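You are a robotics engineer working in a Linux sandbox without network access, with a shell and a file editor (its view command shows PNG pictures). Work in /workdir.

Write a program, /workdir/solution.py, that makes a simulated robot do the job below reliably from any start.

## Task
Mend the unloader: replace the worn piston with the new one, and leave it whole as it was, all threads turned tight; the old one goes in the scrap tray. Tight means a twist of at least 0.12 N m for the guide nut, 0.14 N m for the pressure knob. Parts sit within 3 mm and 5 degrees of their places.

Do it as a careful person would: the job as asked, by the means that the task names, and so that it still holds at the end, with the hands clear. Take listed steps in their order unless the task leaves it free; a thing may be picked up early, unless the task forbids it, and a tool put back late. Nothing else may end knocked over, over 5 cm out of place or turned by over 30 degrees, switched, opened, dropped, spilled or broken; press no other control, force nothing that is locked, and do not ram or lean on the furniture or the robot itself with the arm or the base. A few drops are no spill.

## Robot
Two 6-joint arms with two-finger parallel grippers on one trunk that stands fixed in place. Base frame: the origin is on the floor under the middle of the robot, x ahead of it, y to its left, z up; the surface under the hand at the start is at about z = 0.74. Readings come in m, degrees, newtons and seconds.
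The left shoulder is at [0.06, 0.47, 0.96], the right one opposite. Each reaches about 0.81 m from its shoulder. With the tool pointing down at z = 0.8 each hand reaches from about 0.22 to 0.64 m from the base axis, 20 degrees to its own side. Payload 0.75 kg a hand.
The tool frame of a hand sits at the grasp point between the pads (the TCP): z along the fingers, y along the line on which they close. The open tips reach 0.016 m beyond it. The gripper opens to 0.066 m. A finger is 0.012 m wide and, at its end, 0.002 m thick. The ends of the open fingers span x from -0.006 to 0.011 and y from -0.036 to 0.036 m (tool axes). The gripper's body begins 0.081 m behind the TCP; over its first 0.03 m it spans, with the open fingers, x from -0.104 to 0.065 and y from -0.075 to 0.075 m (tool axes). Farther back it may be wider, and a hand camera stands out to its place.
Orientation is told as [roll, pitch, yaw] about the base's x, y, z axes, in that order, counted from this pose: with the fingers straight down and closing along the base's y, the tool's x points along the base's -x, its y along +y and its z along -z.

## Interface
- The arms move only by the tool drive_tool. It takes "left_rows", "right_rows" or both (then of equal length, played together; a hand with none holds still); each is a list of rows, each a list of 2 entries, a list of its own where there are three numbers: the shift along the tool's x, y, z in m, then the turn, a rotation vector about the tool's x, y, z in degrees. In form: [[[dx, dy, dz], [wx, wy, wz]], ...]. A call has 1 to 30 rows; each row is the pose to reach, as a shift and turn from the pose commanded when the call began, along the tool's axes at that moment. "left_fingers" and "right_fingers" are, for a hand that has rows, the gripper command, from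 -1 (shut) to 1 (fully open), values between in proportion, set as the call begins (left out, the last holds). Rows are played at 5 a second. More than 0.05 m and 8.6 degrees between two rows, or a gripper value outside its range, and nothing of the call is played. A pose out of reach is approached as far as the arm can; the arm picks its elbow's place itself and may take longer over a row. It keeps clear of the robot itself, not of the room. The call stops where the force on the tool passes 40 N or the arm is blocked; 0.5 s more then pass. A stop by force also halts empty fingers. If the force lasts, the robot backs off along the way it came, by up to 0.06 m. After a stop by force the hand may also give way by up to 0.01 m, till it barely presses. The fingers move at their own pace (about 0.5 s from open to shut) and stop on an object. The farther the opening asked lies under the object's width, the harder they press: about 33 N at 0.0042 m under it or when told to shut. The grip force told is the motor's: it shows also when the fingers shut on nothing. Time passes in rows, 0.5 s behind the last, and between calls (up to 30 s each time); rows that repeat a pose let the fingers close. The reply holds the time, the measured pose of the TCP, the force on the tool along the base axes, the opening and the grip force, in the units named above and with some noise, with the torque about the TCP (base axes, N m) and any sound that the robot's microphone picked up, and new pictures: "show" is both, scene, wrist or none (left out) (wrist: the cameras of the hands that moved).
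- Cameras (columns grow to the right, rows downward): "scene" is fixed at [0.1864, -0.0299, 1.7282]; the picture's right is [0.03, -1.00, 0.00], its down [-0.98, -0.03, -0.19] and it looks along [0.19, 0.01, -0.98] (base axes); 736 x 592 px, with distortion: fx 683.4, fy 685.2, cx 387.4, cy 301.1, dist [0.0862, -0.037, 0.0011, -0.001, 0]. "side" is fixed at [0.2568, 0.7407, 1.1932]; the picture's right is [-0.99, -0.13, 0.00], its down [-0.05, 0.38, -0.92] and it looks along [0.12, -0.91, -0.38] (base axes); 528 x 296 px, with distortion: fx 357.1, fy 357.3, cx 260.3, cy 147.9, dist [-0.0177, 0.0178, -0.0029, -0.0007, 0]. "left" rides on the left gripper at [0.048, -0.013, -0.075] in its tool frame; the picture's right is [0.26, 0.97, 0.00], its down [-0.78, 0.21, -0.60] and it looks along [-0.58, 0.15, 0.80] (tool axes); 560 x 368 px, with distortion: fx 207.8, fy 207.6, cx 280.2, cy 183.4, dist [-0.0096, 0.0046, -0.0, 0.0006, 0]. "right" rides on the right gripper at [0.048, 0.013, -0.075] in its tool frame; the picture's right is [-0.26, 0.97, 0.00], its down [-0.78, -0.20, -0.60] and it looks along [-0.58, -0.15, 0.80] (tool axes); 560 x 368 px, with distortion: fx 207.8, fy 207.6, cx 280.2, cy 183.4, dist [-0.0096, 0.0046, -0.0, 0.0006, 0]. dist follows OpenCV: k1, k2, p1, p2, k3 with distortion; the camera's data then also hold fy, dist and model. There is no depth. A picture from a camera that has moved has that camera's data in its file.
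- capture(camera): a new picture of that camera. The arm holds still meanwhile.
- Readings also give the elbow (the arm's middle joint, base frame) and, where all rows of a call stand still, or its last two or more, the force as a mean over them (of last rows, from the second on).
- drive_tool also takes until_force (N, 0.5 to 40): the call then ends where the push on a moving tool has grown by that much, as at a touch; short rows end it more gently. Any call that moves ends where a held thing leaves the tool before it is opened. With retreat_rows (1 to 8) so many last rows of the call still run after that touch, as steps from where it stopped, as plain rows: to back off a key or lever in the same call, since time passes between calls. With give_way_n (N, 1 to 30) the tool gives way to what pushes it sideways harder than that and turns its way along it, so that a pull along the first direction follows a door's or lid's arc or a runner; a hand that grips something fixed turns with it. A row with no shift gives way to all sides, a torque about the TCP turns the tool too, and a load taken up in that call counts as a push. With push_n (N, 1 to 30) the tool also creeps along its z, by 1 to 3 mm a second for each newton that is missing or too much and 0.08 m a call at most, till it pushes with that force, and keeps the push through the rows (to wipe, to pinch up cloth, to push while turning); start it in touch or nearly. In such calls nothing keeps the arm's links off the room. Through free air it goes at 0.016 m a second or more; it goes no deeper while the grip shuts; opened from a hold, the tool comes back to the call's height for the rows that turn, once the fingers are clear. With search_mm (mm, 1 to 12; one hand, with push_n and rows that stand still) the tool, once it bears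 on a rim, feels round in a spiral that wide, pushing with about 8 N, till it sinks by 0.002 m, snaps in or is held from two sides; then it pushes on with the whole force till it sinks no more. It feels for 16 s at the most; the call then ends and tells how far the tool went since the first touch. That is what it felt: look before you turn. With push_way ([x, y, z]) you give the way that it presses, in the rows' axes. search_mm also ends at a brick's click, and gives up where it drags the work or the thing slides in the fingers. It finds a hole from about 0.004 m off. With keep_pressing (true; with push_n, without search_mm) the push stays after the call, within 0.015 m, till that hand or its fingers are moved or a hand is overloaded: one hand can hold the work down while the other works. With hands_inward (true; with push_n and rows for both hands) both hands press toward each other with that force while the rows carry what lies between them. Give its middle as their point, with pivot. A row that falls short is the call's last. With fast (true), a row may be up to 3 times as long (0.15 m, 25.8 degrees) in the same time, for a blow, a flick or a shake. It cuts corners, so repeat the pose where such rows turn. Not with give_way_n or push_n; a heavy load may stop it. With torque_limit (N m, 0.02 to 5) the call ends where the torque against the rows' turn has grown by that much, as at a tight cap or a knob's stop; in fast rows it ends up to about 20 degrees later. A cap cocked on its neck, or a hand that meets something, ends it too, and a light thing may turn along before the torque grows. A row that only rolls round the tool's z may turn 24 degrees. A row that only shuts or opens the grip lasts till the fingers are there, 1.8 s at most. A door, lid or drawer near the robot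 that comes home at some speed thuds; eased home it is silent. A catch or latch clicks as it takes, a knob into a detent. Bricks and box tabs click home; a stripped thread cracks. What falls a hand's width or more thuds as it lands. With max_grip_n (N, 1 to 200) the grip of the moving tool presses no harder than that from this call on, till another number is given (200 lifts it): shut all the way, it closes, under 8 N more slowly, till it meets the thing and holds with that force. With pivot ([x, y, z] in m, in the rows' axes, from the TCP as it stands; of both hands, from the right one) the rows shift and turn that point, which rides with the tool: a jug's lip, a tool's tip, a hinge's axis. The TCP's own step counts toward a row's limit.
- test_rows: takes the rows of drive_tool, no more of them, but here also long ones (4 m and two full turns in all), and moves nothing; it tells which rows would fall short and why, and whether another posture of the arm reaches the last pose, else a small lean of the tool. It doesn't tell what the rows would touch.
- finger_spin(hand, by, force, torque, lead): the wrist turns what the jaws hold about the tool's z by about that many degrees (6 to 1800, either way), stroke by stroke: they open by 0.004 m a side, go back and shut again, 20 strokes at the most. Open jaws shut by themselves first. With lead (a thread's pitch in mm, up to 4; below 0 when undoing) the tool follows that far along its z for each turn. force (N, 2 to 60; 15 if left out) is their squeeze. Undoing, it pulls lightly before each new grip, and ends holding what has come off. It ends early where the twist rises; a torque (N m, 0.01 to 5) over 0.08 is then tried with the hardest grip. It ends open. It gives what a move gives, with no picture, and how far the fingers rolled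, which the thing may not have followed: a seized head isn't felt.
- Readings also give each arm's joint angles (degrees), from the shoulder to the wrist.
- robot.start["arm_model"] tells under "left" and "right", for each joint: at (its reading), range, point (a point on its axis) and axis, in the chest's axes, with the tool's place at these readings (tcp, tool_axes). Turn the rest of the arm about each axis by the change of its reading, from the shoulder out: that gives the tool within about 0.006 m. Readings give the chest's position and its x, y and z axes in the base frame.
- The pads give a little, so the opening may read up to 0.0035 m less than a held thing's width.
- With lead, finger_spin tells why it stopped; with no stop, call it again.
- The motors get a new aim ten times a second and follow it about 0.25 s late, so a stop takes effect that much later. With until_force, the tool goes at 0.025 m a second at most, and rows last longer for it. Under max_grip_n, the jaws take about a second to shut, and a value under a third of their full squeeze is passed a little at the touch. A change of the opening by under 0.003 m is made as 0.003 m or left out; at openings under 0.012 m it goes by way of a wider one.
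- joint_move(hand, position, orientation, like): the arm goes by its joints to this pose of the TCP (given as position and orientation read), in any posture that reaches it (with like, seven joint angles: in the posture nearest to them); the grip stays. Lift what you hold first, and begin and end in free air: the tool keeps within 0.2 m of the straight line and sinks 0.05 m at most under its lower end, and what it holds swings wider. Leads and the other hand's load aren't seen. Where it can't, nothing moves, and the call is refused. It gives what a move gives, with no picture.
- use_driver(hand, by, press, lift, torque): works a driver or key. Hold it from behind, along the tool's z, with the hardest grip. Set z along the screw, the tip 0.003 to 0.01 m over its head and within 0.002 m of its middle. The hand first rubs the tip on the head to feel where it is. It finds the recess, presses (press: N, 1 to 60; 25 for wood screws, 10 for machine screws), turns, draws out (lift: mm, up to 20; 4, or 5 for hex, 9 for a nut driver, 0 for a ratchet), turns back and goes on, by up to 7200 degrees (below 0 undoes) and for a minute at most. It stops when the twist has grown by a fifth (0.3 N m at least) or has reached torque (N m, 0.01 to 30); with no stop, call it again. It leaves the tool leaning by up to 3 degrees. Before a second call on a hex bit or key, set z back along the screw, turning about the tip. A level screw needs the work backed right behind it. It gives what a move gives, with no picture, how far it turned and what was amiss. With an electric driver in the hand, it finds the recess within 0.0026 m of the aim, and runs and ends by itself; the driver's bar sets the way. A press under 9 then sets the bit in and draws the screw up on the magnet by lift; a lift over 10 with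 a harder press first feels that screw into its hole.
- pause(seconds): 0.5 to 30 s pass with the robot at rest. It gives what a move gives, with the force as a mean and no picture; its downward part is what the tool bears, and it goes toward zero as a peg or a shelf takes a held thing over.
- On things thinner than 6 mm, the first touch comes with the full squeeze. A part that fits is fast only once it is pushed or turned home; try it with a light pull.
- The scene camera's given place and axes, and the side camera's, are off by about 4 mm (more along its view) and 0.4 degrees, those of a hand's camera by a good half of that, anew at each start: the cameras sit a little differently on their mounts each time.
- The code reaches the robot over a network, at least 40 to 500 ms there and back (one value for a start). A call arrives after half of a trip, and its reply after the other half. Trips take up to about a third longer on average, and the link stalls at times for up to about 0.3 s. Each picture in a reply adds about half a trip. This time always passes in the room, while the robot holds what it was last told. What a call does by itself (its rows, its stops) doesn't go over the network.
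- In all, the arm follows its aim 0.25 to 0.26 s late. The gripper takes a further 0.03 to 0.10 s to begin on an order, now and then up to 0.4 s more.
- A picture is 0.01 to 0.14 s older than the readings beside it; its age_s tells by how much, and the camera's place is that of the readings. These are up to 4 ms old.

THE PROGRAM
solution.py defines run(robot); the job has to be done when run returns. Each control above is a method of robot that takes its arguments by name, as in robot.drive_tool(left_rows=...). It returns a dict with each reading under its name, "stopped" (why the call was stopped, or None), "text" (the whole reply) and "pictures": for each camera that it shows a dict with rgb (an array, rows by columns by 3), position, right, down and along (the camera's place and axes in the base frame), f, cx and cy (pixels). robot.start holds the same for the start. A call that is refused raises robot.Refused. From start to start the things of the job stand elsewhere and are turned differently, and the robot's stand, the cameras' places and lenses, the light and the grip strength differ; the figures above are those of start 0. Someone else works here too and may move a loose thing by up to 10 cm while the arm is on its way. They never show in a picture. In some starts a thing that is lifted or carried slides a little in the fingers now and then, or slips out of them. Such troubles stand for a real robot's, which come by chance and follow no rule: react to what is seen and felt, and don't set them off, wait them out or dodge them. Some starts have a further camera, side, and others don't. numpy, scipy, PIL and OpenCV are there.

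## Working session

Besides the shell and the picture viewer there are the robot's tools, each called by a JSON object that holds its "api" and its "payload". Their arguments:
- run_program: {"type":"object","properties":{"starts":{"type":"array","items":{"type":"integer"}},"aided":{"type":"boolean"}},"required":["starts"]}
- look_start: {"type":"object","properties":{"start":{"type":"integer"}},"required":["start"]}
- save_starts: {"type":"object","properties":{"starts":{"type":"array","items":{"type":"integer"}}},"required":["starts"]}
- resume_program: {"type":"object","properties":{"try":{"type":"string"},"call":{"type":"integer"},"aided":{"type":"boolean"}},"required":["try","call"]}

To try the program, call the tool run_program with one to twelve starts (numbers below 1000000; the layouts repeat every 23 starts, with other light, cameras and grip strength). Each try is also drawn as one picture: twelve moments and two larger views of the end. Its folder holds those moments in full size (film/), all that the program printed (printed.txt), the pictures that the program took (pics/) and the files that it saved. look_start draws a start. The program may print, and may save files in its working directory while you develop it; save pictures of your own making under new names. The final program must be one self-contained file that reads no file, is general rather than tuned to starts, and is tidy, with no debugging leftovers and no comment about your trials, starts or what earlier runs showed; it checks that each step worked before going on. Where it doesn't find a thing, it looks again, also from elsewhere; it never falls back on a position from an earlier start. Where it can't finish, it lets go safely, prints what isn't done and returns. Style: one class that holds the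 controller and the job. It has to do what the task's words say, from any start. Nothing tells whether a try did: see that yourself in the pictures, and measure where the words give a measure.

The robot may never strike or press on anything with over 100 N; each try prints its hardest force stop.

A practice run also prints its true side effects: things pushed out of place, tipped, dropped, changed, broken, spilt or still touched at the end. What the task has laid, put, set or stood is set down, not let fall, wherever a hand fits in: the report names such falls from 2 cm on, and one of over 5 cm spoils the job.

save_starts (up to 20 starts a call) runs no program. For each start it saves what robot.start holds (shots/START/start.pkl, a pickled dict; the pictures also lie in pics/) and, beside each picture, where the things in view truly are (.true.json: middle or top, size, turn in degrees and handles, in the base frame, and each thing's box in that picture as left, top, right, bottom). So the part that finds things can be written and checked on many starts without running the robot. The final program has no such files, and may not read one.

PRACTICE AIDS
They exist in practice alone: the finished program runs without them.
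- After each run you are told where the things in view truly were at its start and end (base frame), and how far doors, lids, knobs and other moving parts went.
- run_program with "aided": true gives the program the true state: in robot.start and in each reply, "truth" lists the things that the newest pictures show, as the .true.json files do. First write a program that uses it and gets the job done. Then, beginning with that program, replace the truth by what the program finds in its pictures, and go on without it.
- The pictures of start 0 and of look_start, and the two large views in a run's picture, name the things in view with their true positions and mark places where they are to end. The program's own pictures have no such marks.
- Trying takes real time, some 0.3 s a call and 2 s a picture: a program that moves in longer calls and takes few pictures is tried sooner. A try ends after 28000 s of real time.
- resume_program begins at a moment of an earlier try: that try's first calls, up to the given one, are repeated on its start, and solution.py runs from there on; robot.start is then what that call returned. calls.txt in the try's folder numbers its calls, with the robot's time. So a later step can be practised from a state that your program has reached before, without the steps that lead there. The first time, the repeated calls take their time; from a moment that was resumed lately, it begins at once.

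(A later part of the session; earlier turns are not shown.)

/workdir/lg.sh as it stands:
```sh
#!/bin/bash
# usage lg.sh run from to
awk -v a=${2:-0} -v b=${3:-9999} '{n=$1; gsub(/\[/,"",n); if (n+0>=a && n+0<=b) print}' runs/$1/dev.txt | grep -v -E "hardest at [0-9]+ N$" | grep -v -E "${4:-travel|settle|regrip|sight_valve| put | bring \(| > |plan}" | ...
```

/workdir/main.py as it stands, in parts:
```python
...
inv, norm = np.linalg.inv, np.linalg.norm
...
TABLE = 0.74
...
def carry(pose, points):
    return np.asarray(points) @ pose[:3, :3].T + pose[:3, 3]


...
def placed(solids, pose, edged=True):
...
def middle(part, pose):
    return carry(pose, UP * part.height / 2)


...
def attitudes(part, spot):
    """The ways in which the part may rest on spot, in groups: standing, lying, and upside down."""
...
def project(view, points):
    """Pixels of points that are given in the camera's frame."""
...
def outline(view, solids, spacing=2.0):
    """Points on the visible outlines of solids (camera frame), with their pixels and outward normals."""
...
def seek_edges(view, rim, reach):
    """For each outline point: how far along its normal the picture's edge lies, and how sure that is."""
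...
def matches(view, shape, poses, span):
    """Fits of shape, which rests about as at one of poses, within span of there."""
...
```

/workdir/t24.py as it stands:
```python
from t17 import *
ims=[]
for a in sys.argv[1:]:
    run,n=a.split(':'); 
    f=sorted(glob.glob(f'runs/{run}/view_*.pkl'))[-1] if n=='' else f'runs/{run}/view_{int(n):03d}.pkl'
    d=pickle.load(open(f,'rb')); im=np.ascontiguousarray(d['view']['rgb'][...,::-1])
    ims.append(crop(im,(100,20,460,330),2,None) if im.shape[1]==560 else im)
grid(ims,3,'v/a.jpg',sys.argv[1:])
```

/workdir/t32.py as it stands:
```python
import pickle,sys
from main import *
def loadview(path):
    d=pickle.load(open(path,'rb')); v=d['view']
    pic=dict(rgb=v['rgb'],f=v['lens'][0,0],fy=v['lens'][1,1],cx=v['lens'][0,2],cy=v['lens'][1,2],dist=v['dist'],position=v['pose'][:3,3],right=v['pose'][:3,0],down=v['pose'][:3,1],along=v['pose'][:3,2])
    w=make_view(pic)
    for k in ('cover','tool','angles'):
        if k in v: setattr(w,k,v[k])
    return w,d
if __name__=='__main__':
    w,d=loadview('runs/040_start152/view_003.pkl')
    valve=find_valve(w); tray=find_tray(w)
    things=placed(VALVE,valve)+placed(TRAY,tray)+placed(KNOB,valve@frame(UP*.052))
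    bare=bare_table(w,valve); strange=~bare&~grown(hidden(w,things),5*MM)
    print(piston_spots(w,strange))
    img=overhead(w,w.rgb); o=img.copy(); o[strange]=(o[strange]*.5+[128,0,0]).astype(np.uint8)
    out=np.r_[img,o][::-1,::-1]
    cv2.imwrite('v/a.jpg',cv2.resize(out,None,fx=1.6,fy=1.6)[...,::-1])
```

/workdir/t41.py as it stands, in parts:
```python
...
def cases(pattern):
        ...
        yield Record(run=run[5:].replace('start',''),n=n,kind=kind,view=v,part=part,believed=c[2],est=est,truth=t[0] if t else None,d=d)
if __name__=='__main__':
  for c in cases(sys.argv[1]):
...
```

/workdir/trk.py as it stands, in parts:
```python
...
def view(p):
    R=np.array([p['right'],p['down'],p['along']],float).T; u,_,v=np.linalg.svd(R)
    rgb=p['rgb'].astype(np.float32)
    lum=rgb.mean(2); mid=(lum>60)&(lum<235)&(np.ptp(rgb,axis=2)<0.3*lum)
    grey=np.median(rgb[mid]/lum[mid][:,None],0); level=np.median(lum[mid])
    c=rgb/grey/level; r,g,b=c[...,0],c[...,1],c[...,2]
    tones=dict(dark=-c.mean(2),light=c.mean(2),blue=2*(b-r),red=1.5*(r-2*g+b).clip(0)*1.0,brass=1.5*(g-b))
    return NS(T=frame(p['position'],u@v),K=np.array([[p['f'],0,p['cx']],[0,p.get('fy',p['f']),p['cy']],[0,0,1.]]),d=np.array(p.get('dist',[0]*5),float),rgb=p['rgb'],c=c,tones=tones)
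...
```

```bash
cd /workdir && python t24.py 049_start162:70 049_start162:73 049_start162:78 && grep -v spring st49.txt | awk '{print}' | sed -E 's/ +/ /g' | cut -c5- | head -130
```

```text
161 15 exa new pi bel 0 tilt 0 off 10 n 69 0.78 m 53 t0.43 | n 28 0.35 m 10 t0.02
161 66 exa pressu bel 3 tilt 90 off 39 n 30 0.27 m 8 t0.78 | n101 0.89 m 90 t0.94 | n 38 0.33 m 12 t0.86
161 69 loc pressu bel 89 tilt 90 off 7 n 38 0.27 m 10 t0.93 | n137 0.84 m115 t1.00 | n 42 0.28 m 12 t0.93
161 73 loc pressu bel 96 tilt 90 off 9 n 34 0.22 m 8 t0.82 | n138 0.80 m110 t1.00 | n 25 0.16 m 4 t0.93
161 77 loc pressu bel 90 tilt 90 off 6 n 36 0.27 m 10 t0.93 | n134 0.83 m112 t1.00 | n 37 0.25 m 9 t0.93
161 95 fail pressu bel 90 tilt 90 off 34 n 27 0.18 m 5 t0.63 | n 33 0.20 m 7 t0.55 | n 30 0.20 m 6 t0.44
161 101 exa pressu bel 90 tilt 90 off 28 n 26 0.21 m 5 t0.65 | n131 0.98 m129 t1.00 | n 26 0.20 m 5 t0.53
161 104 loc pressu bel 90 tilt 90 off 10 n 34 0.22 m 7 t0.89 | n173 0.97 m168 t1.00 | n 38 0.23 m 9 t0.92
161 122 loc pressu bel 90 tilt 89 off 9 n 48 0.24 m 11 t0.64 | n136 0.80 m109 t1.00 | n 55 0.27 m 15 t0.76
161 208 loc new pi bel 0 tilt 0 off 10 n 66 0.75 m 50 t0.30 | n 30 0.33 m 10 t0.22
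161 232 loc guide bel 0 tilt 0 off 10 n100 0.95 m 95 t1.00 | n 50 0.50 m 25 t0.97 | n 66 0.63 m 42 t1.00
161 337 loc pressu bel 0 tilt 0 off 10 n120 0.94 m112 t1.00 | n 42 0.36 m 15 t0.80 | n 82 0.62 m 51 t1.00
162 16 exa new pi bel 0 tilt 0 off 4 n 74 0.82 m 61 t0.45 | n 37 0.49 m 18 t0.35
162 206 exa guide bel 9 tilt 90 off 11 n 32 0.45 m 14 t0.95 | n 60 0.91 m 55 t1.00 | n 35 0.48 m 17 t0.98
162 209 loc guide bel 90 tilt 90 off 3 n 43 0.42 m 18 t0.93 | n 77 0.85 m 65 t1.00 | n 41 0.41 m 17 t0.95
162 214 loc guide bel 91 tilt 90 off 4 n 51 0.50 m 26 t1.00 | n 85 0.89 m 75 t1.00 | n 52 0.50 m 26 t1.00
162 231 loc guide bel 90 tilt 90 off 4 n 37 0.39 m 14 t0.81 | n 51 0.80 m 41 t1.00 | n 39 0.41 m 16 t0.87
162 235 loc guide bel 93 tilt 90 off 4 n 40 0.38 m 15 t0.98 | n 83 0.88 m 73 t1.00 | n 45 0.43 m 19 t0.98
162 240 loc guide bel 90 tilt 90 off 4 n 56 0.46 m 26 t1.00 | n 68 0.55 m 37 t0.99 | n 39 0.38 m 15 t1.00
162 244 loc guide bel 91 tilt 90 off 5 n 49 0.48 m 23 t0.94 | n 83 0.86 m 72 t1.00 | n 40 0.40 m 16 t0.97
162 258 exa guide bel 90 tilt 90 off 11 n 21 0.31 m 6 t0.80 | n 44 0.90 m 40 t1.00 | n 22 0.32 m 7 t0.80
162 261 loc guide bel 90 tilt 90 off 5 n 40 0.39 m 16 t0.98 | n 84 0.88 m 74 t1.00 | n 38 0.37 m 14 t0.98
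162 279 loc guide bel 90 tilt 90 off 17 n 53 0.42 m 22 t1.00 | n122 0.88 m108 t1.00 | n 50 0.41 m 20 t0.98
162 283 loc guide bel 87 tilt 90 off 5 n 58 0.46 m 27 t1.00 | n125 0.91 m114 t1.00 | n 47 0.40 m 19 t1.00
162 316 loc new pi bel 0 tilt 0 off 4 n 70 0.71 m 50 t0.30 | n 32 0.34 m 11 t0.00
162 339 loc guide bel 0 tilt 0 off 4 n 99 0.92 m 91 t1.00 | n 66 0.68 m 45 t0.98 | n 73 0.68 m 49 t1.00
162 419 loc pressu bel 0 tilt 0 off 4 n122 0.94 m114 t1.00 | n 37 0.24 m 9 t0.80 | n 74 0.54 m 40 t1.00
163 15 exa new pi bel 0 tilt 0 off 2 n 71 0.84 m 59 t0.48 | n 17 0.19 m 3 t0.00
163 166 loc new pi bel 0 tilt 0 off 2 n 76 0.79 m 60 t0.25 | n 32 0.33 m 11 t0.17
163 183 loc new pi bel 0 tilt 0 off 2 n 74 0.65 m 48 t0.33 | n 35 0.32 m 11 t0.00
163 202 exa new pi bel 10 tilt 95 off 34 n 21 0.39 m 8 t0.00 | n 68 0.52 m 36 t0.82
163 206 loc new pi bel 97 tilt 95 off 7 n 28 0.27 m 8 t0.00 | n 58 0.53 m 31 t0.59
163 208 loc new pi bel 87 tilt 95 off 6 n 44 0.28 m 12 t0.00 | n 78 0.51 m 40 t0.83
163 213 loc new pi bel 93 tilt 95 off 1 n 39 0.40 m 16 t0.06 | n 44 0.40 m 17 t0.36
163 217 loc new pi bel 90 tilt 95 off 18 n 46 0.29 m 14 t0.08 | n 74 0.42 m 31 t0.40
163 221 loc new pi bel 83 tilt 95 off 5 n 34 0.33 m 11 t0.00 | n 48 0.44 m 21 t0.58
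163 242 loc new pi bel 90 tilt 95 off 3 n 35 0.27 m 9 t0.03 | n 59 0.45 m 26 t0.28
163 247 loc new pi bel 95 tilt 95 off 19 n 20 0.37 m 7 t0.00 | n 77 0.57 m 44 t0.92
163 252 fail new pi bel 91 tilt 95 off 5 n 50 0.32 m 16 t0.15 | n 49 0.48 m 24 t0.28
163 257 exa new pi bel 91 tilt 95 off 31 n 0 0.00 m 0 t0.00 | n 52 0.53 m 28 t0.00
163 260 loc new pi bel 94 tilt 95 off 1 n 49 0.32 m 16 t0.11 | n 68 0.54 m 37 t0.34
163 279 fail new pi bel 0 tilt 0 off 3 n 38 0.41 m 16 t0.17 | n 40 0.38 m 15 t0.00
163 283 exa new pi bel 0 tilt 0 off 3 n 61 0.71 m 43 t0.33 | n 32 0.45 m 14 t0.28
163 285 loc new pi bel 0 tilt 0 off 3 n 42 0.46 m 19 t0.21 | n 42 0.42 m 17 t0.00
163 303 loc new pi bel 0 tilt 0 off 3 n 47 0.52 m 25 t0.15 | n 44 0.46 m 20 t0.00
163 326 loc guide bel 0 tilt 0 off 1 n101 0.96 m 97 t0.98 | n 51 0.55 m 28 t0.95 | n 76 0.72 m 55 t1.00
163 342 exa guide bel 5 tilt 90 off 6 n 23 0.33 m 8 t0.80 | n 49 0.92 m 45 t1.00 | n 20 0.28 m 6 t0.73
163 345 loc guide bel 90 tilt 90 off 2 n 51 0.48 m 25 t0.98 | n 98 0.98 m 96 t0.98 | n 49 0.47 m 23 t0.98
163 362 loc guide bel 90 tilt 90 off 4 n 35 0.38 m 13 t0.75 | n 56 0.86 m 48 t0.99 | n 23 0.25 m 6 t0.86
163 380 loc guide bel 0 tilt 0 off 5 n107 0.98 m105 t1.00 | n 57 0.55 m 32 t0.95 | n 72 0.67 m 48 t1.00
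163 471 loc pressu bel 0 tilt 0 off 1 n117 0.91 m107 t1.00 | n 36 0.23 m 8 t0.80 | n 81 0.61 m 49 t1.00
165 15 exa new pi bel 0 tilt 0 off 4 n 68 0.76 m 52 t0.49 | n 30 0.50 m 15 t0.49
165 131 exa guide bel 3 tilt 0 off 4 n 58 0.81 m 47 t1.00 | n 35 0.51 m 18 t0.98 | n 41 0.56 m 23 t1.00
165 134 loc guide bel 0 tilt 0 off 4 n103 0.90 m 93 t1.00 | n 75 0.64 m 48 t1.00 | n 72 0.64 m 46 t0.99
165 164 loc new pi bel 0 tilt 0 off 4 n 72 0.76 m 55 t0.27 | n 32 0.34 m 11 t0.18
165 192 loc guide bel 0 tilt 0 off 3 n 93 0.89 m 82 t1.00 | n 55 0.59 m 33 t0.98 | n 56 0.53 m 30 t1.00
165 282 loc pressu bel 0 tilt 90 off 10 n 35 0.28 m 10 t0.91 | n119 0.82 m 98 t1.00 | n 29 0.22 m 6 t0.96
165 285 loc pressu bel 90 tilt 90 off 5 n 44 0.30 m 13 t0.94 | n144 0.84 m121 t1.00 | n 40 0.25 m 10 t0.92
165 301 loc pressu bel 90 tilt 90 off 15 n 36 0.23 m 8 t0.95 | n168 0.90 m151 t1.00 | n 38 0.22 m 8 t0.94
165 305 loc pressu bel 90 tilt 90 off 4 n 35 0.20 m 7 t0.87 | n156 0.84 m132 t1.00 | n 34 0.19 m 7 t0.95
165 324 loc pressu bel 90 tilt 90 off 8 n 35 0.30 m 10 t0.84 | n155 0.99 m153 t1.00 | n 26 0.19 m 5 t0.94
165 342 loc pressu bel 0 tilt 0 off 5 n106 0.81 m 86 t1.00 | n 46 0.36 m 17 t0.80 | n 68 0.50 m 34 t1.00
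167 15 exa new pi bel 0 tilt 0 off 2 n 63 0.72 m 46 t0.44 | n 28 0.33 m 9 t0.00
167 60 exa pressu bel 9 tilt 0 off 2 n103 0.86 m 88 t1.00 | n 44 0.37 m 16 t0.97 | n 65 0.52 m 34 t1.00
167 62 loc pressu bel 0 tilt 0 off 2 n115 0.90 m103 t1.00 | n 40 0.26 m 10 t0.80 | n 86 0.64 m 55 t1.00
167 153 loc new pi bel 0 tilt 0 off 2 n 64 0.59 m 38 t0.35 | n 28 0.30 m 8 t0.24
167 180 loc guide bel 0 tilt 0 off 1 n 97 0.90 m 87 t1.00 | n 51 0.48 m 25 t1.00 | n 66 0.61 m 40 t1.00
170 21 exa new pi bel 0 tilt 0 off 14 n 70 0.80 m 56 t0.44 | n 34 0.41 m 14 t0.00
170 202 exa worn p bel 34 tilt 0 off 106 n 28 0.41 m 12 t0.70 | n 72 0.96 m 69 t0.97
170 205 loc worn p bel 98 tilt 0 off 104 n 35 0.24 m 8 t0.56 | n128 0.97 m124 t0.85
170 221 fail new pi bel 0 tilt 0 off 14 n 9 0.17 m 2 t0.03 | n 16 0.18 m 3 t0.10
170 225 exa new pi bel 0 tilt 0 off 401 n 4 0.08 m 0 t0.00 | n 43 0.39 m 17 t0.18
170 228 fail new pi bel 92 tilt 0 off 383 n 37 0.33 m 12 t0.01 | n 52 0.43 m 22 t0.04
170 237 exa new pi bel 92 tilt 0 off 27 n 23 0.26 m 6 t0.44 | n 47 0.64 m 30 t0.33
170 240 fail new pi bel 89 tilt 0 off 59 n 44 0.29 m 13 t0.44 | n 44 0.36 m 16 t0.57
170 249 exa new pi bel 89 tilt 0 off 28 n 29 0.33 m 10 t0.52 | n 55 0.73 m 40 t0.36
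170 252 fail new pi bel 89 tilt 0 off 59 n 44 0.30 m 13 t0.46 | n 45 0.42 m 19 t0.50
170 261 exa new pi bel 89 tilt 0 off 35 n 30 0.34 m 10 t0.55 | n 50 0.64 m 32 t0.39
170 264 loc new pi bel 87 tilt 0 off 67 n 40 0.29 m 12 t0.39 | n 44 0.37 m 16 t0.00
170 286 loc new pi bel 90 tilt 0 off 287 n 24 0.25 m 6 t0.00 | n 63 0.46 m 29 t0.54
170 302 loc new pi bel 0 tilt 0 off 198 n 63 0.70 m 44 t0.31 | n 37 0.35 m 13 t0.00
170 331 loc guide bel 0 tilt 0 off 151 n 95 0.93 m 88 t1.00 | n 57 0.58 m 33 t0.97 | n 56 0.56 m 31 t1.00
170 410 loc pressu bel 0 tilt 0 off 14 n106 0.84 m 89 t1.00 | n 42 0.34 m 14 t0.80 | n 78 0.59 m 46 t1.00
172 15 exa new pi bel 0 tilt 0 off 5 n 69 0.80 m 55 t0.41 | n 30 0.42 m 13 t0.24
172 253 exa guide bel 9 tilt 90 off 15 n 29 0.42 m 12 t0.98 | n 54 0.87 m 47 t1.00 | n 37 0.52 m 19 t0.98
172 258 loc guide bel 88 tilt 90 off 7 n 23 0.35 m 8 t0.61 | n 61 0.91 m 56 t0.56 | n 27 0.38 m 10 t0.71
172 260 loc guide bel 91 tilt 90 off 7 n 29 0.33 m 10 t0.95 | n 68 0.77 m 53 t0.96 | n 33 0.38 m 13 t0.87
172 273 loc guide bel 91 tilt 90 off 7 n 37 0.34 m 12 t0.82 | n 69 0.87 m 60 t0.97 | n 40 0.38 m 15 t0.78
172 297 loc guide bel 90 tilt 90 off 7 n 49 0.41 m 20 t1.00 | n 56 0.46 m 25 t1.00 | n 47 0.44 m 21 t1.00
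172 302 loc guide bel 92 tilt 90 off 5 n 29 0.29 m 8 t0.92 | n 55 0.77 m 43 t1.00 | n 33 0.33 m 11 t0.92
172 307 loc guide bel 88 tilt 90 off 7 n 49 0.40 m 20 t1.00 | n 57 0.46 m 26 t1.00 | n 54 0.46 m 25 t1.00
172 311 loc guide bel 88 tilt 90 off 3 n 46 0.45 m 21 t0.90 | n 68 0.76 m 51 t1.00 | n 37 0.37 m 14 t0.96
172 315 loc guide bel 91 tilt 90 off 6 n 44 0.35 m 16 t1.00 | n 55 0.43 m 23 t0.95 | n 49 0.42 m 21 t1.00
172 354 loc new pi bel 0 tilt 0 off 5 n 55 0.60 m 33 t0.25 | n 22 0.28 m 6 t0.24
172 376 loc guide bel 0 tilt 0 off 5 n 88 0.84 m 74 t1.00 | n 58 0.63 m 37 t0.97 | n 68 0.65 m 44 t1.00
172 460 loc pressu bel 0 tilt 0 off 5 n112 0.90 m101 t1.00 | n 43 0.28 m 12 t0.80 | n 76 0.58 m 44 t1.00
172 482 loc pressu bel 0 tilt 0 off 5 n124 0.97 m120 t1.00 | n 42 0.25 m 11 t0.79 | n 82 0.62 m 51 t1.00
173 15 exa new pi bel 0 tilt 0 off 10 n 72 0.83 m 60 t0.40 | n 35 0.42 m 15 t0.00
173 143 exa worn p bel 1 tilt 95 off 37 n 23 0.26 m 6 t0.20 | n 76 0.80 m 61 t0.80
173 147 loc worn p bel 94 tilt 95 off 11 n 15 0.26 m 4 t0.13 | n 84 0.93 m 78 t0.80
173 164 exa worn p bel 95 tilt 95 off 128 n 17 0.27 m 5 t0.67 | n 28 0.54 m 15 t0.99
174 15 exa new pi bel 0 tilt 0 off 2 n 64 0.74 m 48 t0.42 | n 25 0.37 m 9 t0.40
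174 166 loc new pi bel 0 tilt 0 off 2 n 60 0.62 m 37 t0.26 | n 27 0.29 m 8 t0.17
174 184 exa new pi bel 2 tilt 0 off 3 n 74 0.82 m 61 t0.44 | n 39 0.46 m 18 t0.00
174 186 loc new pi bel 0 tilt 0 off 3 n 76 0.71 m 54 t0.34 | n 39 0.37 m 14 t0.00
174 216 fail guide bel 0 tilt 0 off 64 n 0 0.00 m 0 t0.00 | n 0 0.00 m 0 t0.00 | n 0 0.00 m 0 t0.00
174 224 exa guide bel 0 tilt 0 off 2 n 53 0.80 m 43 t1.00 | n 33 0.52 m 17 t1.00 | n 43 0.65 m 28 t1.00
174 227 loc guide bel 0 tilt 0 off 2 n 89 0.79 m 71 t0.99 | n 55 0.49 m 27 t0.98 | n 64 0.56 m 36 t0.99
174 320 loc pressu bel 0 tilt 0 off 5 n115 0.90 m103 t1.00 | n 43 0.28 m 12 t0.80 | n 69 0.53 m 36 t1.00
174 345 exa pressu bel 0 tilt 0 off 192 n 20 0.20 m 4 t0.87 | n 50 0.48 m 24 t0.98 | n 19 0.18 m 3 t0.88
176 17 exa new pi bel 0 tilt 0 off 7 n 72 0.84 m 60 t0.38 | n 40 0.48 m 19 t0.00
176 133 exa guide bel 11 tilt 180 off 9 n 40 0.56 m 23 t1.00 | n 28 0.44 m 12 t0.98 | n 44 0.61 m 27 t1.00
176 136 loc guide bel 0 tilt 180 off 9 n 63 0.60 m 38 t0.86 | n 63 0.66 m 41 t0.94 | n 87 0.84 m 73 t0.98
176 153 loc guide bel 180 tilt 180 off 7 n 54 0.55 m 30 t0.99 | n 43 0.57 m 25 t0.98 | n 54 0.57 m 31 t0.98
176 170 loc guide bel 90 tilt 90 off 7 n 53 0.52 m 28 t0.99 | n 73 0.75 m 55 t1.00 | n 51 0.52 m 26 t0.99
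176 189 loc guide bel 90 tilt 90 off 11 n 34 0.38 m 13 t0.81 | n 46 0.74 m 34 t1.00 | n 34 0.38 m 13 t0.89
176 228 loc new pi bel 0 tilt 0 off 7 n 58 0.64 m 37 t0.31 | n 32 0.32 m 10 t0.00
176 252 loc guide bel 0 tilt 0 off 6 n 95 0.93 m 88 t0.93 | n 53 0.55 m 29 t0.95 | n 75 0.74 m 56 t0.98
176 342 loc pressu bel 0 tilt 0 off 7 n111 0.87 m 97 t1.00 | n 40 0.26 m 10 t0.80 | n 75 0.58 m 43 t1.00
178 15 exa new pi bel 0 tilt 0 off 2 n 69 0.76 m 52 t0.44 | n 38 0.44 m 17 t0.00
180 15 exa new pi bel 0 tilt 0 off 9 n 64 0.73 m 47 t0.47 | n 17 0.15 m 3 t0.28
180 203 loc new pi bel 0 tilt 0 off 9 n 64 0.60 m 38 t0.39 | n 36 0.40 m 15 t0.17
180 228 loc guide bel 0 tilt 0 off 10 n 99 0.90 m 89 t1.00 | n 49 0.48 m 24 t1.00 | n 66 0.61 m 40 t0.98
180 325 loc pressu bel 0 tilt 0 off 11 n130 0.92 m119 t1.00 | n 42 0.30 m 13 t0.98 | n 80 0.54 m 43 t1.00
```

View /workdir/v/a.jpg

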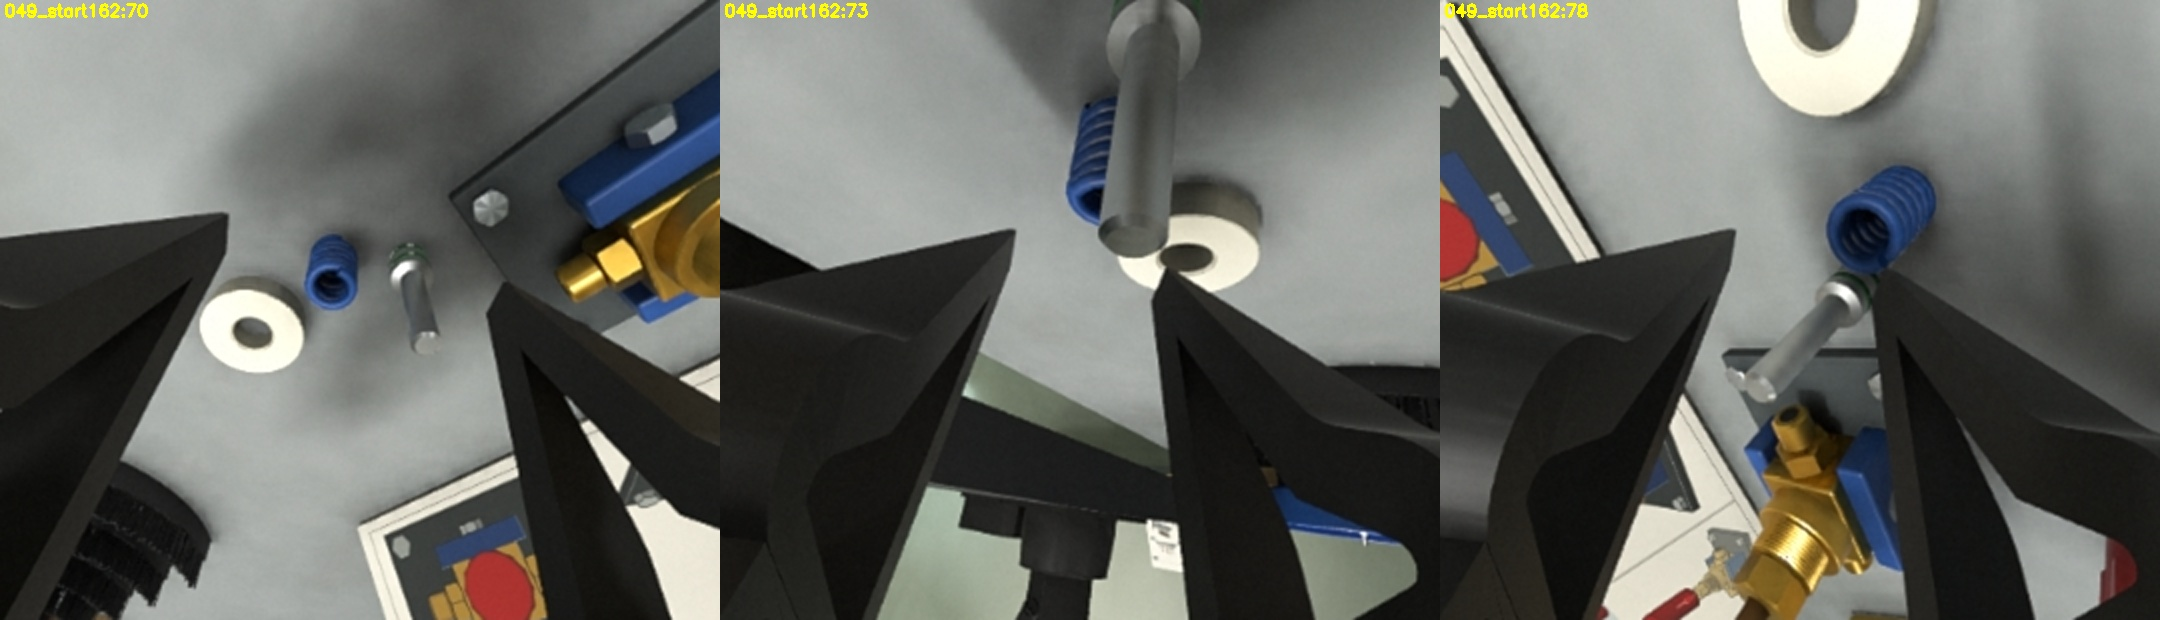

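```bash
cd /workdir && python t24.py 049_start170:21 049_start170:221 049_start170:237 049_start170:240 049_start163:279 049_start163:285 && ./lg.sh 049_start170 195 305 "travel|settle|regrip|sight_valve| put | bring \(| > |shut|>>|lift|check_hold" 175 | head -50
```

```text
[195 361s] pick (14) tcp [ -1.1 -2.2 150.7] yaw 48 open 8.6/33N Fz -0
[196 365s] ## DROP worn piston foot [-141.8 25.6 95. ]
[198 366s] !! bring LookupError('the worn piston slipped out of the fingers') tcp [-133.6 49. 134.7] yaw 65 open 0.0/26N Fz -3
[200 372s] survey tray [-73. 174.3] true [-75. 173.] ya pres[-125. -37.] yaw 118.0 tilt 0 z [ 0. 66.]; spri[ 20. -219.] yaw -79.0 tilt 180 z [ 0. 32.]; guid[0. 0.] yaw -90.0 t
[202 377s] examine (2) = True est [-77.9 50.3 13.8] yaw 37 tilt 98.4 true [0. 0.] yaw -90.0 tilt 0 z [ 40. 104.]
[202 377s] search (2) est [-77.9 50.3 13.8] yaw 37 tilt 98.4 true [0. 0.] yaw -90.0 tilt 0 z [ 40. 104.]
[202 377s] plan (0) = right lean 20>20 yaw 43 tray [339.5 77.5 752.5] tcp [-86.6 25.1 92.3] yaw 57 open 65.9/0N Fz 0
[205 383s] locate (1) est [-74.4 53.1 7.1] yaw 39 tilt 97.0 true [0. 0.] yaw -90.0 tilt 0 z [ 40. 104.]
[205 383s] plan (0) = right lean 20>20 yaw 42 tray [339.5 77.5 752.5] tcp [-39.4 85.4 53.3] yaw 42 open 25.0/0N Fz -1
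[210 389s] pick (5) tcp [-37.8 87.3 47.4] yaw 43 open 9.0/33N Fz -2
[215 396s] check_tray (1) tcp [-68.9 179.7 75.5] yaw 63 open 9.0/34N Fz -1
[217 400s] sink (1) = -0.0022 tcp [-69.4 181.1 25. ] yaw 63 open 9.0/33N Fz -1
[218 401s] plan (0) = right lean 0>0 yaw 63 valve [432.5 -58.1 780. ] tcp [-69.4 181.1 25.2] yaw 63 open 25.0/0N Fz -1
[221 406s] !! locate LookupError('the new piston is not where it was') tcp [-138.6 42.3 92.2] yaw 63 open 25.0/0N Fz -0
[221 406s] !! bring LookupError('the new piston is not where it was') tcp [-138.6 42.3 92.2] yaw 63 open 25.0/0N Fz -0
[221 406s] !! fit_part LookupError('the new piston is not where it was') tcp [-138.6 42.3 92.2] yaw 63 open 25.0/0N Fz -0
[223 412s] survey tray [-73.1 174.3] true [-75. 173.] ya pres[-125. -37.] yaw 118.0 tilt 0 z [ 0. 66.]; spri[ 20. -219.] yaw -79.0 tilt 180 z [ 0. 32.]; guid[0. 0.] yaw -90.0 
[225 416s] examine (2) = True est [ 27.5 -335.8 8.5] yaw 166 tilt 91.9 true [-142. 43.] yaw 83.0 tilt 0 z [ 0. 64.]
[225 416s] search (2) est [ 27.5 -335.8 8.5] yaw 166 tilt 91.9 true [-142. 43.] yaw 83.0 tilt 0 z [ 0. 64.]
[225 416s] plan (0) = right lean 15>0 yaw 166 table [ 324.4 -311. 748.7] tcp [ 1.7 -351.9 103.1] yaw 9 open 65.9/0N Fz 2
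[228 426s] !! locate LookupError('the new piston is not where it was') tcp [ 19.7 -330.2 49.3] yaw 166 open 32.6/0N Fz 0
[228 426s] !! bring LookupError('the new piston is not where it was') tcp [ 19.7 -330.2 49.3] yaw 166 open 32.6/0N Fz 0
[228 426s] !! fit_part LookupError('the new piston is not where it was') tcp [ 19.7 -330.2 49.3] yaw 166 open 32.6/0N Fz 0
[231 435s] survey tray [-73.1 174.3] true [-75. 173.] ya pres[-125. -37.] yaw 118.0 tilt 0 z [ 0. 66.]; spri[ 20. -219.] yaw -79.0 tilt 180 z [ 0. 32.]; guid[0. 0.] yaw -90.0 
[235 443s] examine (4) = False est [ 27.5 -335.8 8.5] yaw 166 tilt 91.9 true [-142. 43.] yaw 83.0 tilt 0 z [ 0. 64.]
[237 448s] examine (2) = True est [-144.8 56.4 8.7] yaw 104 tilt 89.2 true [-142. 43.] yaw 83.0 tilt 0 z [ 0. 64.]
[237 448s] search (6) est [-144.8 56.4 8.7] yaw 104 tilt 89.2 true [-142. 43.] yaw 83.0 tilt 0 z [ 0. 64.]
[237 448s] plan (0) = right lean 10>10 yaw 104 table [ 330.3 -312.6 748.7] tcp [-161.5 34.5 97.3] yaw 65 open 65.9/0N Fz -0
[240 454s] !! locate LookupError('the new piston is not where it was') tcp [-151.7 94.1 47.8] yaw 104 open 25.0/0N Fz -0
[240 454s] !! bring LookupError('the new piston is not where it was') tcp [-151.7 94.1 47.8] yaw 104 open 25.0/0N Fz -0
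[240 454s] !! fit_part LookupError('the new piston is not where it was') tcp [-151.7 94.1 47.8] yaw 104 open 25.0/0N Fz -0
[243 463s] survey tray [-73. 174.2] true [-75. 173.] ya pres[-125. -37.] yaw 118.0 tilt 0 z [ 0. 66.]; spri[ 20. -219.] yaw -79.0 tilt 180 z [ 0. 32.]; guid[0. 0.] yaw -90.0 t
[247 470s] examine (4) = False est [-144.8 56.4 8.7] yaw 104 tilt 89.2 true [-142. 43.] yaw 83.0 tilt 0 z [ 0. 64.]
[249 476s] examine (2) = True est [-144.3 56.9 8.8] yaw 104 tilt 89.2 true [-142. 43.] yaw 83.0 tilt 0 z [ 0. 64.]
[249 476s] search (6) est [-144.3 56.9 8.8] yaw 104 tilt 89.2 true [-142. 43.] yaw 83.0 tilt 0 z [ 0. 64.]
[249 476s] plan (0) = right lean 10>10 yaw 104 table [ 330.3 -312.6 748.7] tcp [-159.8 38. 96.1] yaw 65 open 65.9/0N Fz 1
[252 482s] !! locate LookupError('the new piston is not where it was') tcp [-155. 92.5 47.1] yaw 104 open 25.0/0N Fz -0
[252 482s] !! bring LookupError('the new piston is not where it was') tcp [-155. 92.5 47.1] yaw 104 open 25.0/0N Fz -0
[252 482s] !! fit_part LookupError('the new piston is not where it was') tcp [-155. 92.5 47.1] yaw 104 open 25.0/0N Fz -0
[255 491s] survey tray [-73.1 174.3] true [-75. 173.] ya pres[-125. -37.] yaw 118.0 tilt 0 z [ 0. 66.]; spri[ 20. -219.] yaw -79.0 tilt 180 z [ 0. 32.]; guid[0. 0.] yaw -90.0 
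[259 498s] examine (4) = False est [-144.3 56.9 8.8] yaw 104 tilt 89.2 true [-142. 43.] yaw 83.0 tilt 0 z [ 0. 64.]
[261 503s] examine (2) = True est [-144.7 64.3 8.6] yaw 109 tilt 87.2 true [-142. 43.] yaw 83.0 tilt 0 z [ 0. 64.]
[261 503s] search (6) est [-144.7 64.3 8.6] yaw 109 tilt 87.2 true [-142. 43.] yaw 83.0 tilt 0 z [ 0. 64.]
[261 503s] plan (0) = right lean 0>0 yaw 107 table [ 330.3 -312.6 748.7] tcp [-160.8 36.6 93.6] yaw 65 open 65.9/0N Fz -1
[264 509s] locate (1) est [-144.9 63.7 10.4] yaw 95 tilt 85.7 true [-142. 43.] yaw 83.0 tilt 0 z [ 0. 64.]
[264 509s] plan (0) = right lean 0>0 yaw 93 table [ 330.3 -312.6 748.7] tcp [-145.1 74.9 46.6] yaw 107 open 32.6/0N Fz -0
[275 524s] pick (11) tcp [-146.3 71. 43.5] yaw 93 open 15.7/33N Fz -3
[281 538s] sink (1) = -0.0005 tcp [ -87.7 -251.8 23. ] yaw 9 open 15.7/33N Fz 1
[282 538s] plan (0) = right lean 42>48 yaw 8 table [ 430. -174. 740.] tcp [ -87.2 -252.2 23. ] yaw 9 open 32.6/0N Fz 1
[286 545s] locate (1) est [ -99.6 -256.1 8.7] yaw 13 tilt 88.8 true [-142. 43.] yaw 83.0 tilt 0 z [ 0. 64.]
```

View /workdir/v/a.jpg

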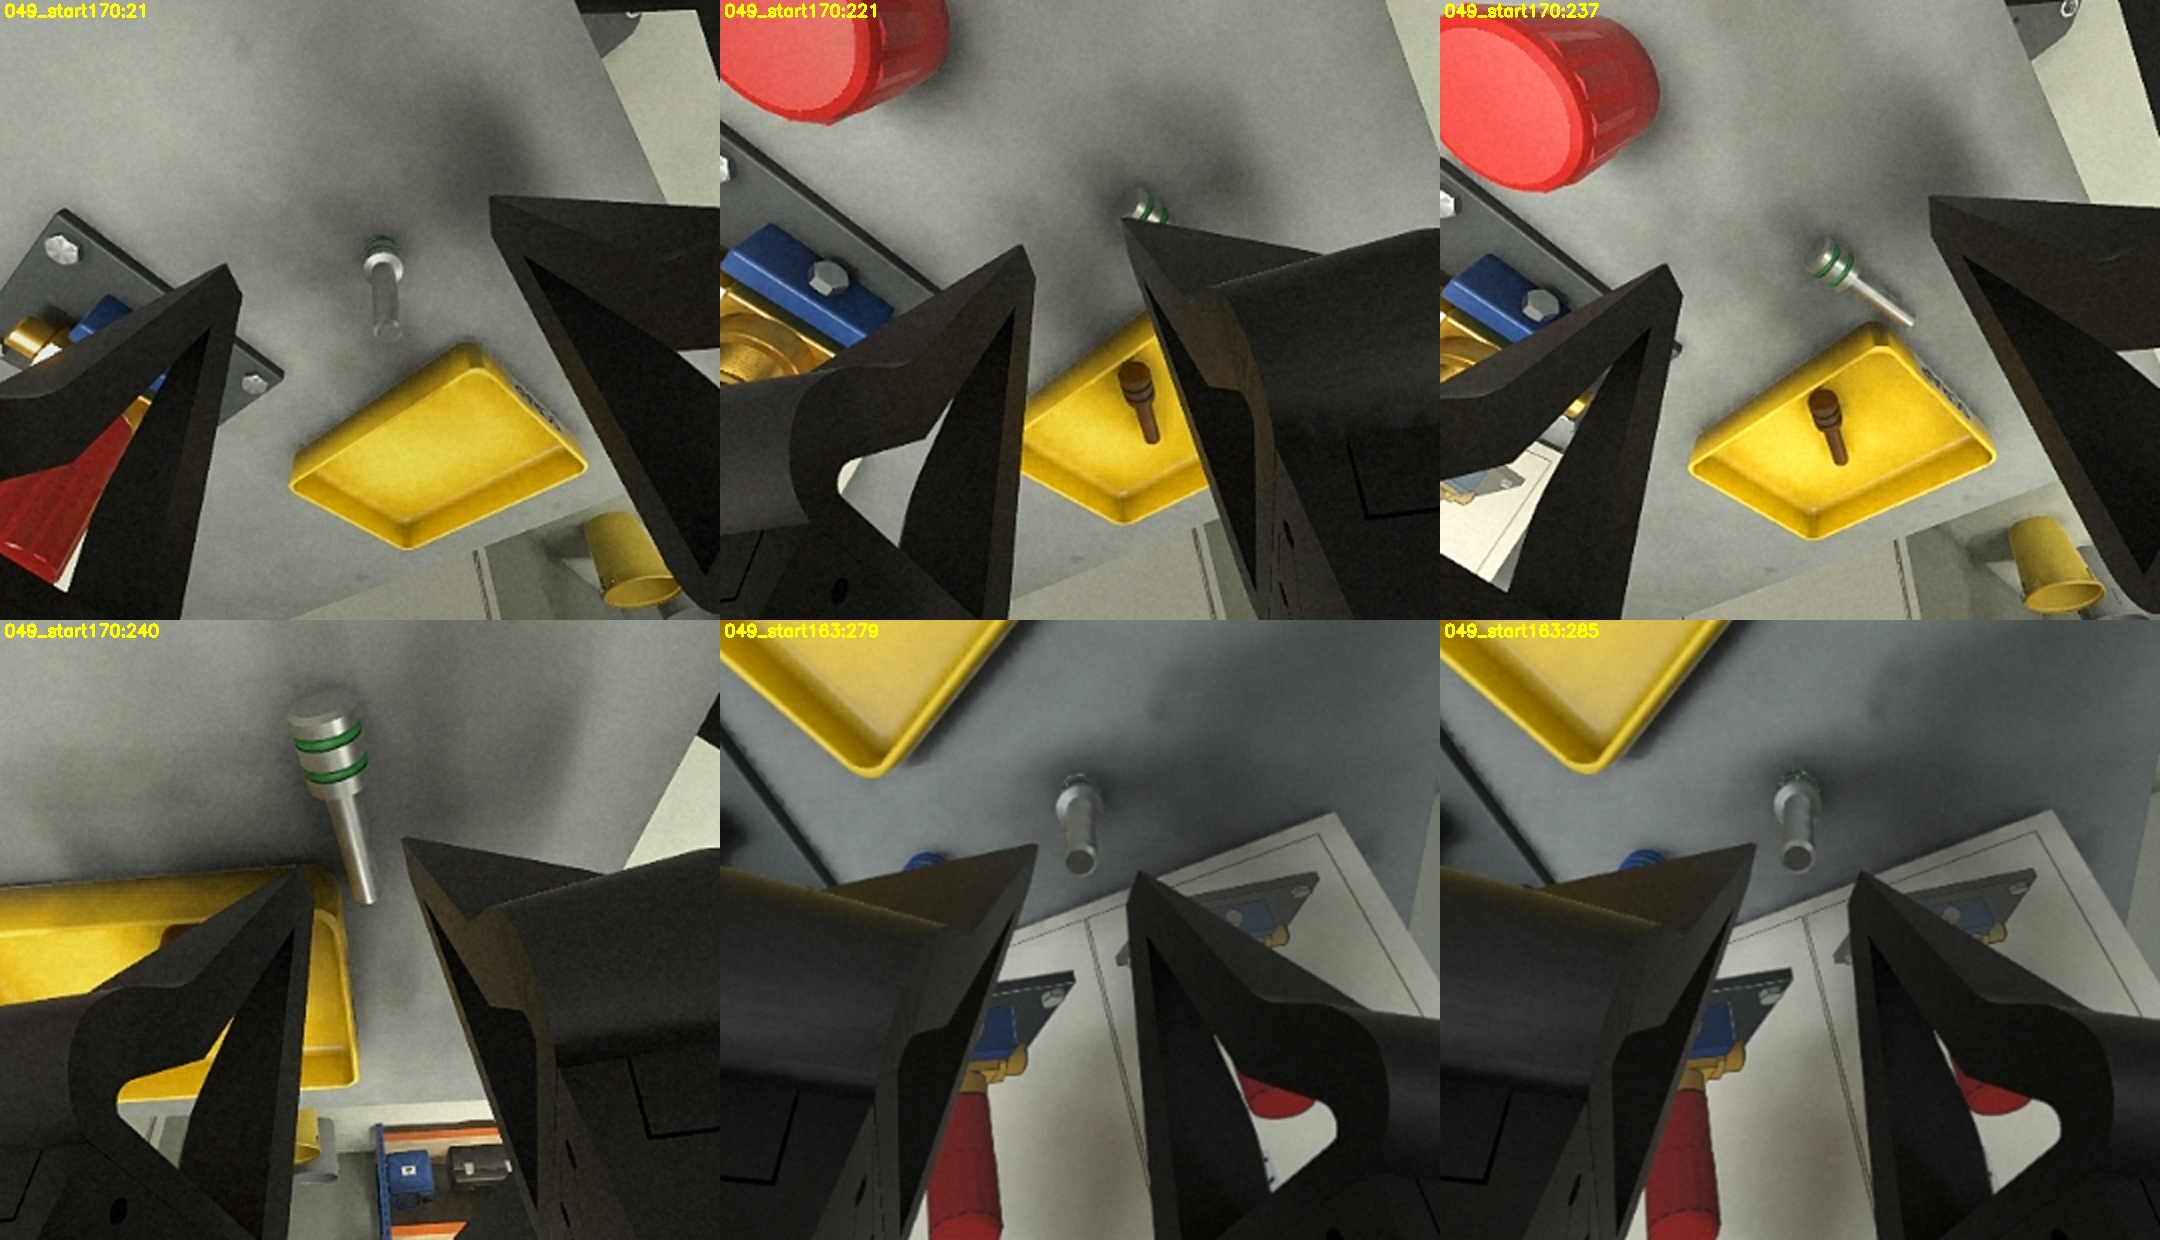

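```bash
cd /workdir && cat > t42.py <<'EOF'
from t41 import *
def draw(view,part,found,scale=5,half=(60,60)):
    im=np.ascontiguousarray(view.rgb[...,::-1])
    rim=outline(view,placed(part.shape,inv(view.pose)@found.pose)+view.cover)
    c=project(view,carry(inv(view.pose),middle(part,found.pose))[None])[0]
    x0,y0=int(np.clip(c[0]-half[0],0,560-2*half[0])),int(np.clip(c[1]-half[1],0,368-2*half[1]))
    im=cv2.resize(im[y0:y0+2*half[1],x0:x0+2*half[0]],None,fx=scale,fy=scale,interpolation=cv2.INTER_CUBIC)
    if len(rim.points):
        off,trust=seek_edges(view,rim,2)
        for p,o,t in zip(rim.pixels,off,trust):
            cv2.circle(im,(int((p[0]-x0+.5)*scale),int((p[1]-y0+.5)*scale)),2,(0,255,0) if abs(o)<1 and t>.3 else (0,0,255),-1)
    return im
def sheet(ims,names,cols=4,path='v/a.jpg'):
    for im,n in zip(ims,names): cv2.putText(im,n,(4,16),0,.55,(0,255,255),2)
    ims=ims+[ims[0]*0]*(-len(ims)%cols)
    cv2.imwrite(path,np.vstack([np.hstack(ims[i:i+cols]) for i in range(0,len(ims),cols)]))
if __name__=='__main__':
    ims,names=[],[]
    for a in sys.argv[1:]:
        run,ns=a.split(':'); ns=[int(n) for n in ns.split(',')]
        for c in cases('runs/'+run):
            if c.n not in ns: continue
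            part,v=c.part,c.view
            spot=np.r_[(middle(part,c.believed) if c.kind!='exa' else c.est)[:2],TABLE]
            fs=[f for poses in attitudes(part,spot) for f in matches(v,part.shape,poses,.015 if c.kind!='exa' else .036)]
            f=max(fs,key=merit); ims.append(draw(v,part,f,4)); names.append('%s:%d n%d %.2f'%(c.run,c.n,f.count,f.share))
    sheet(ims,names)
EOF
python t42.py 049_start170:221,237,240,264,286,302 049_start163:166,202,206,213,217,279
```

```text
(no output)
```

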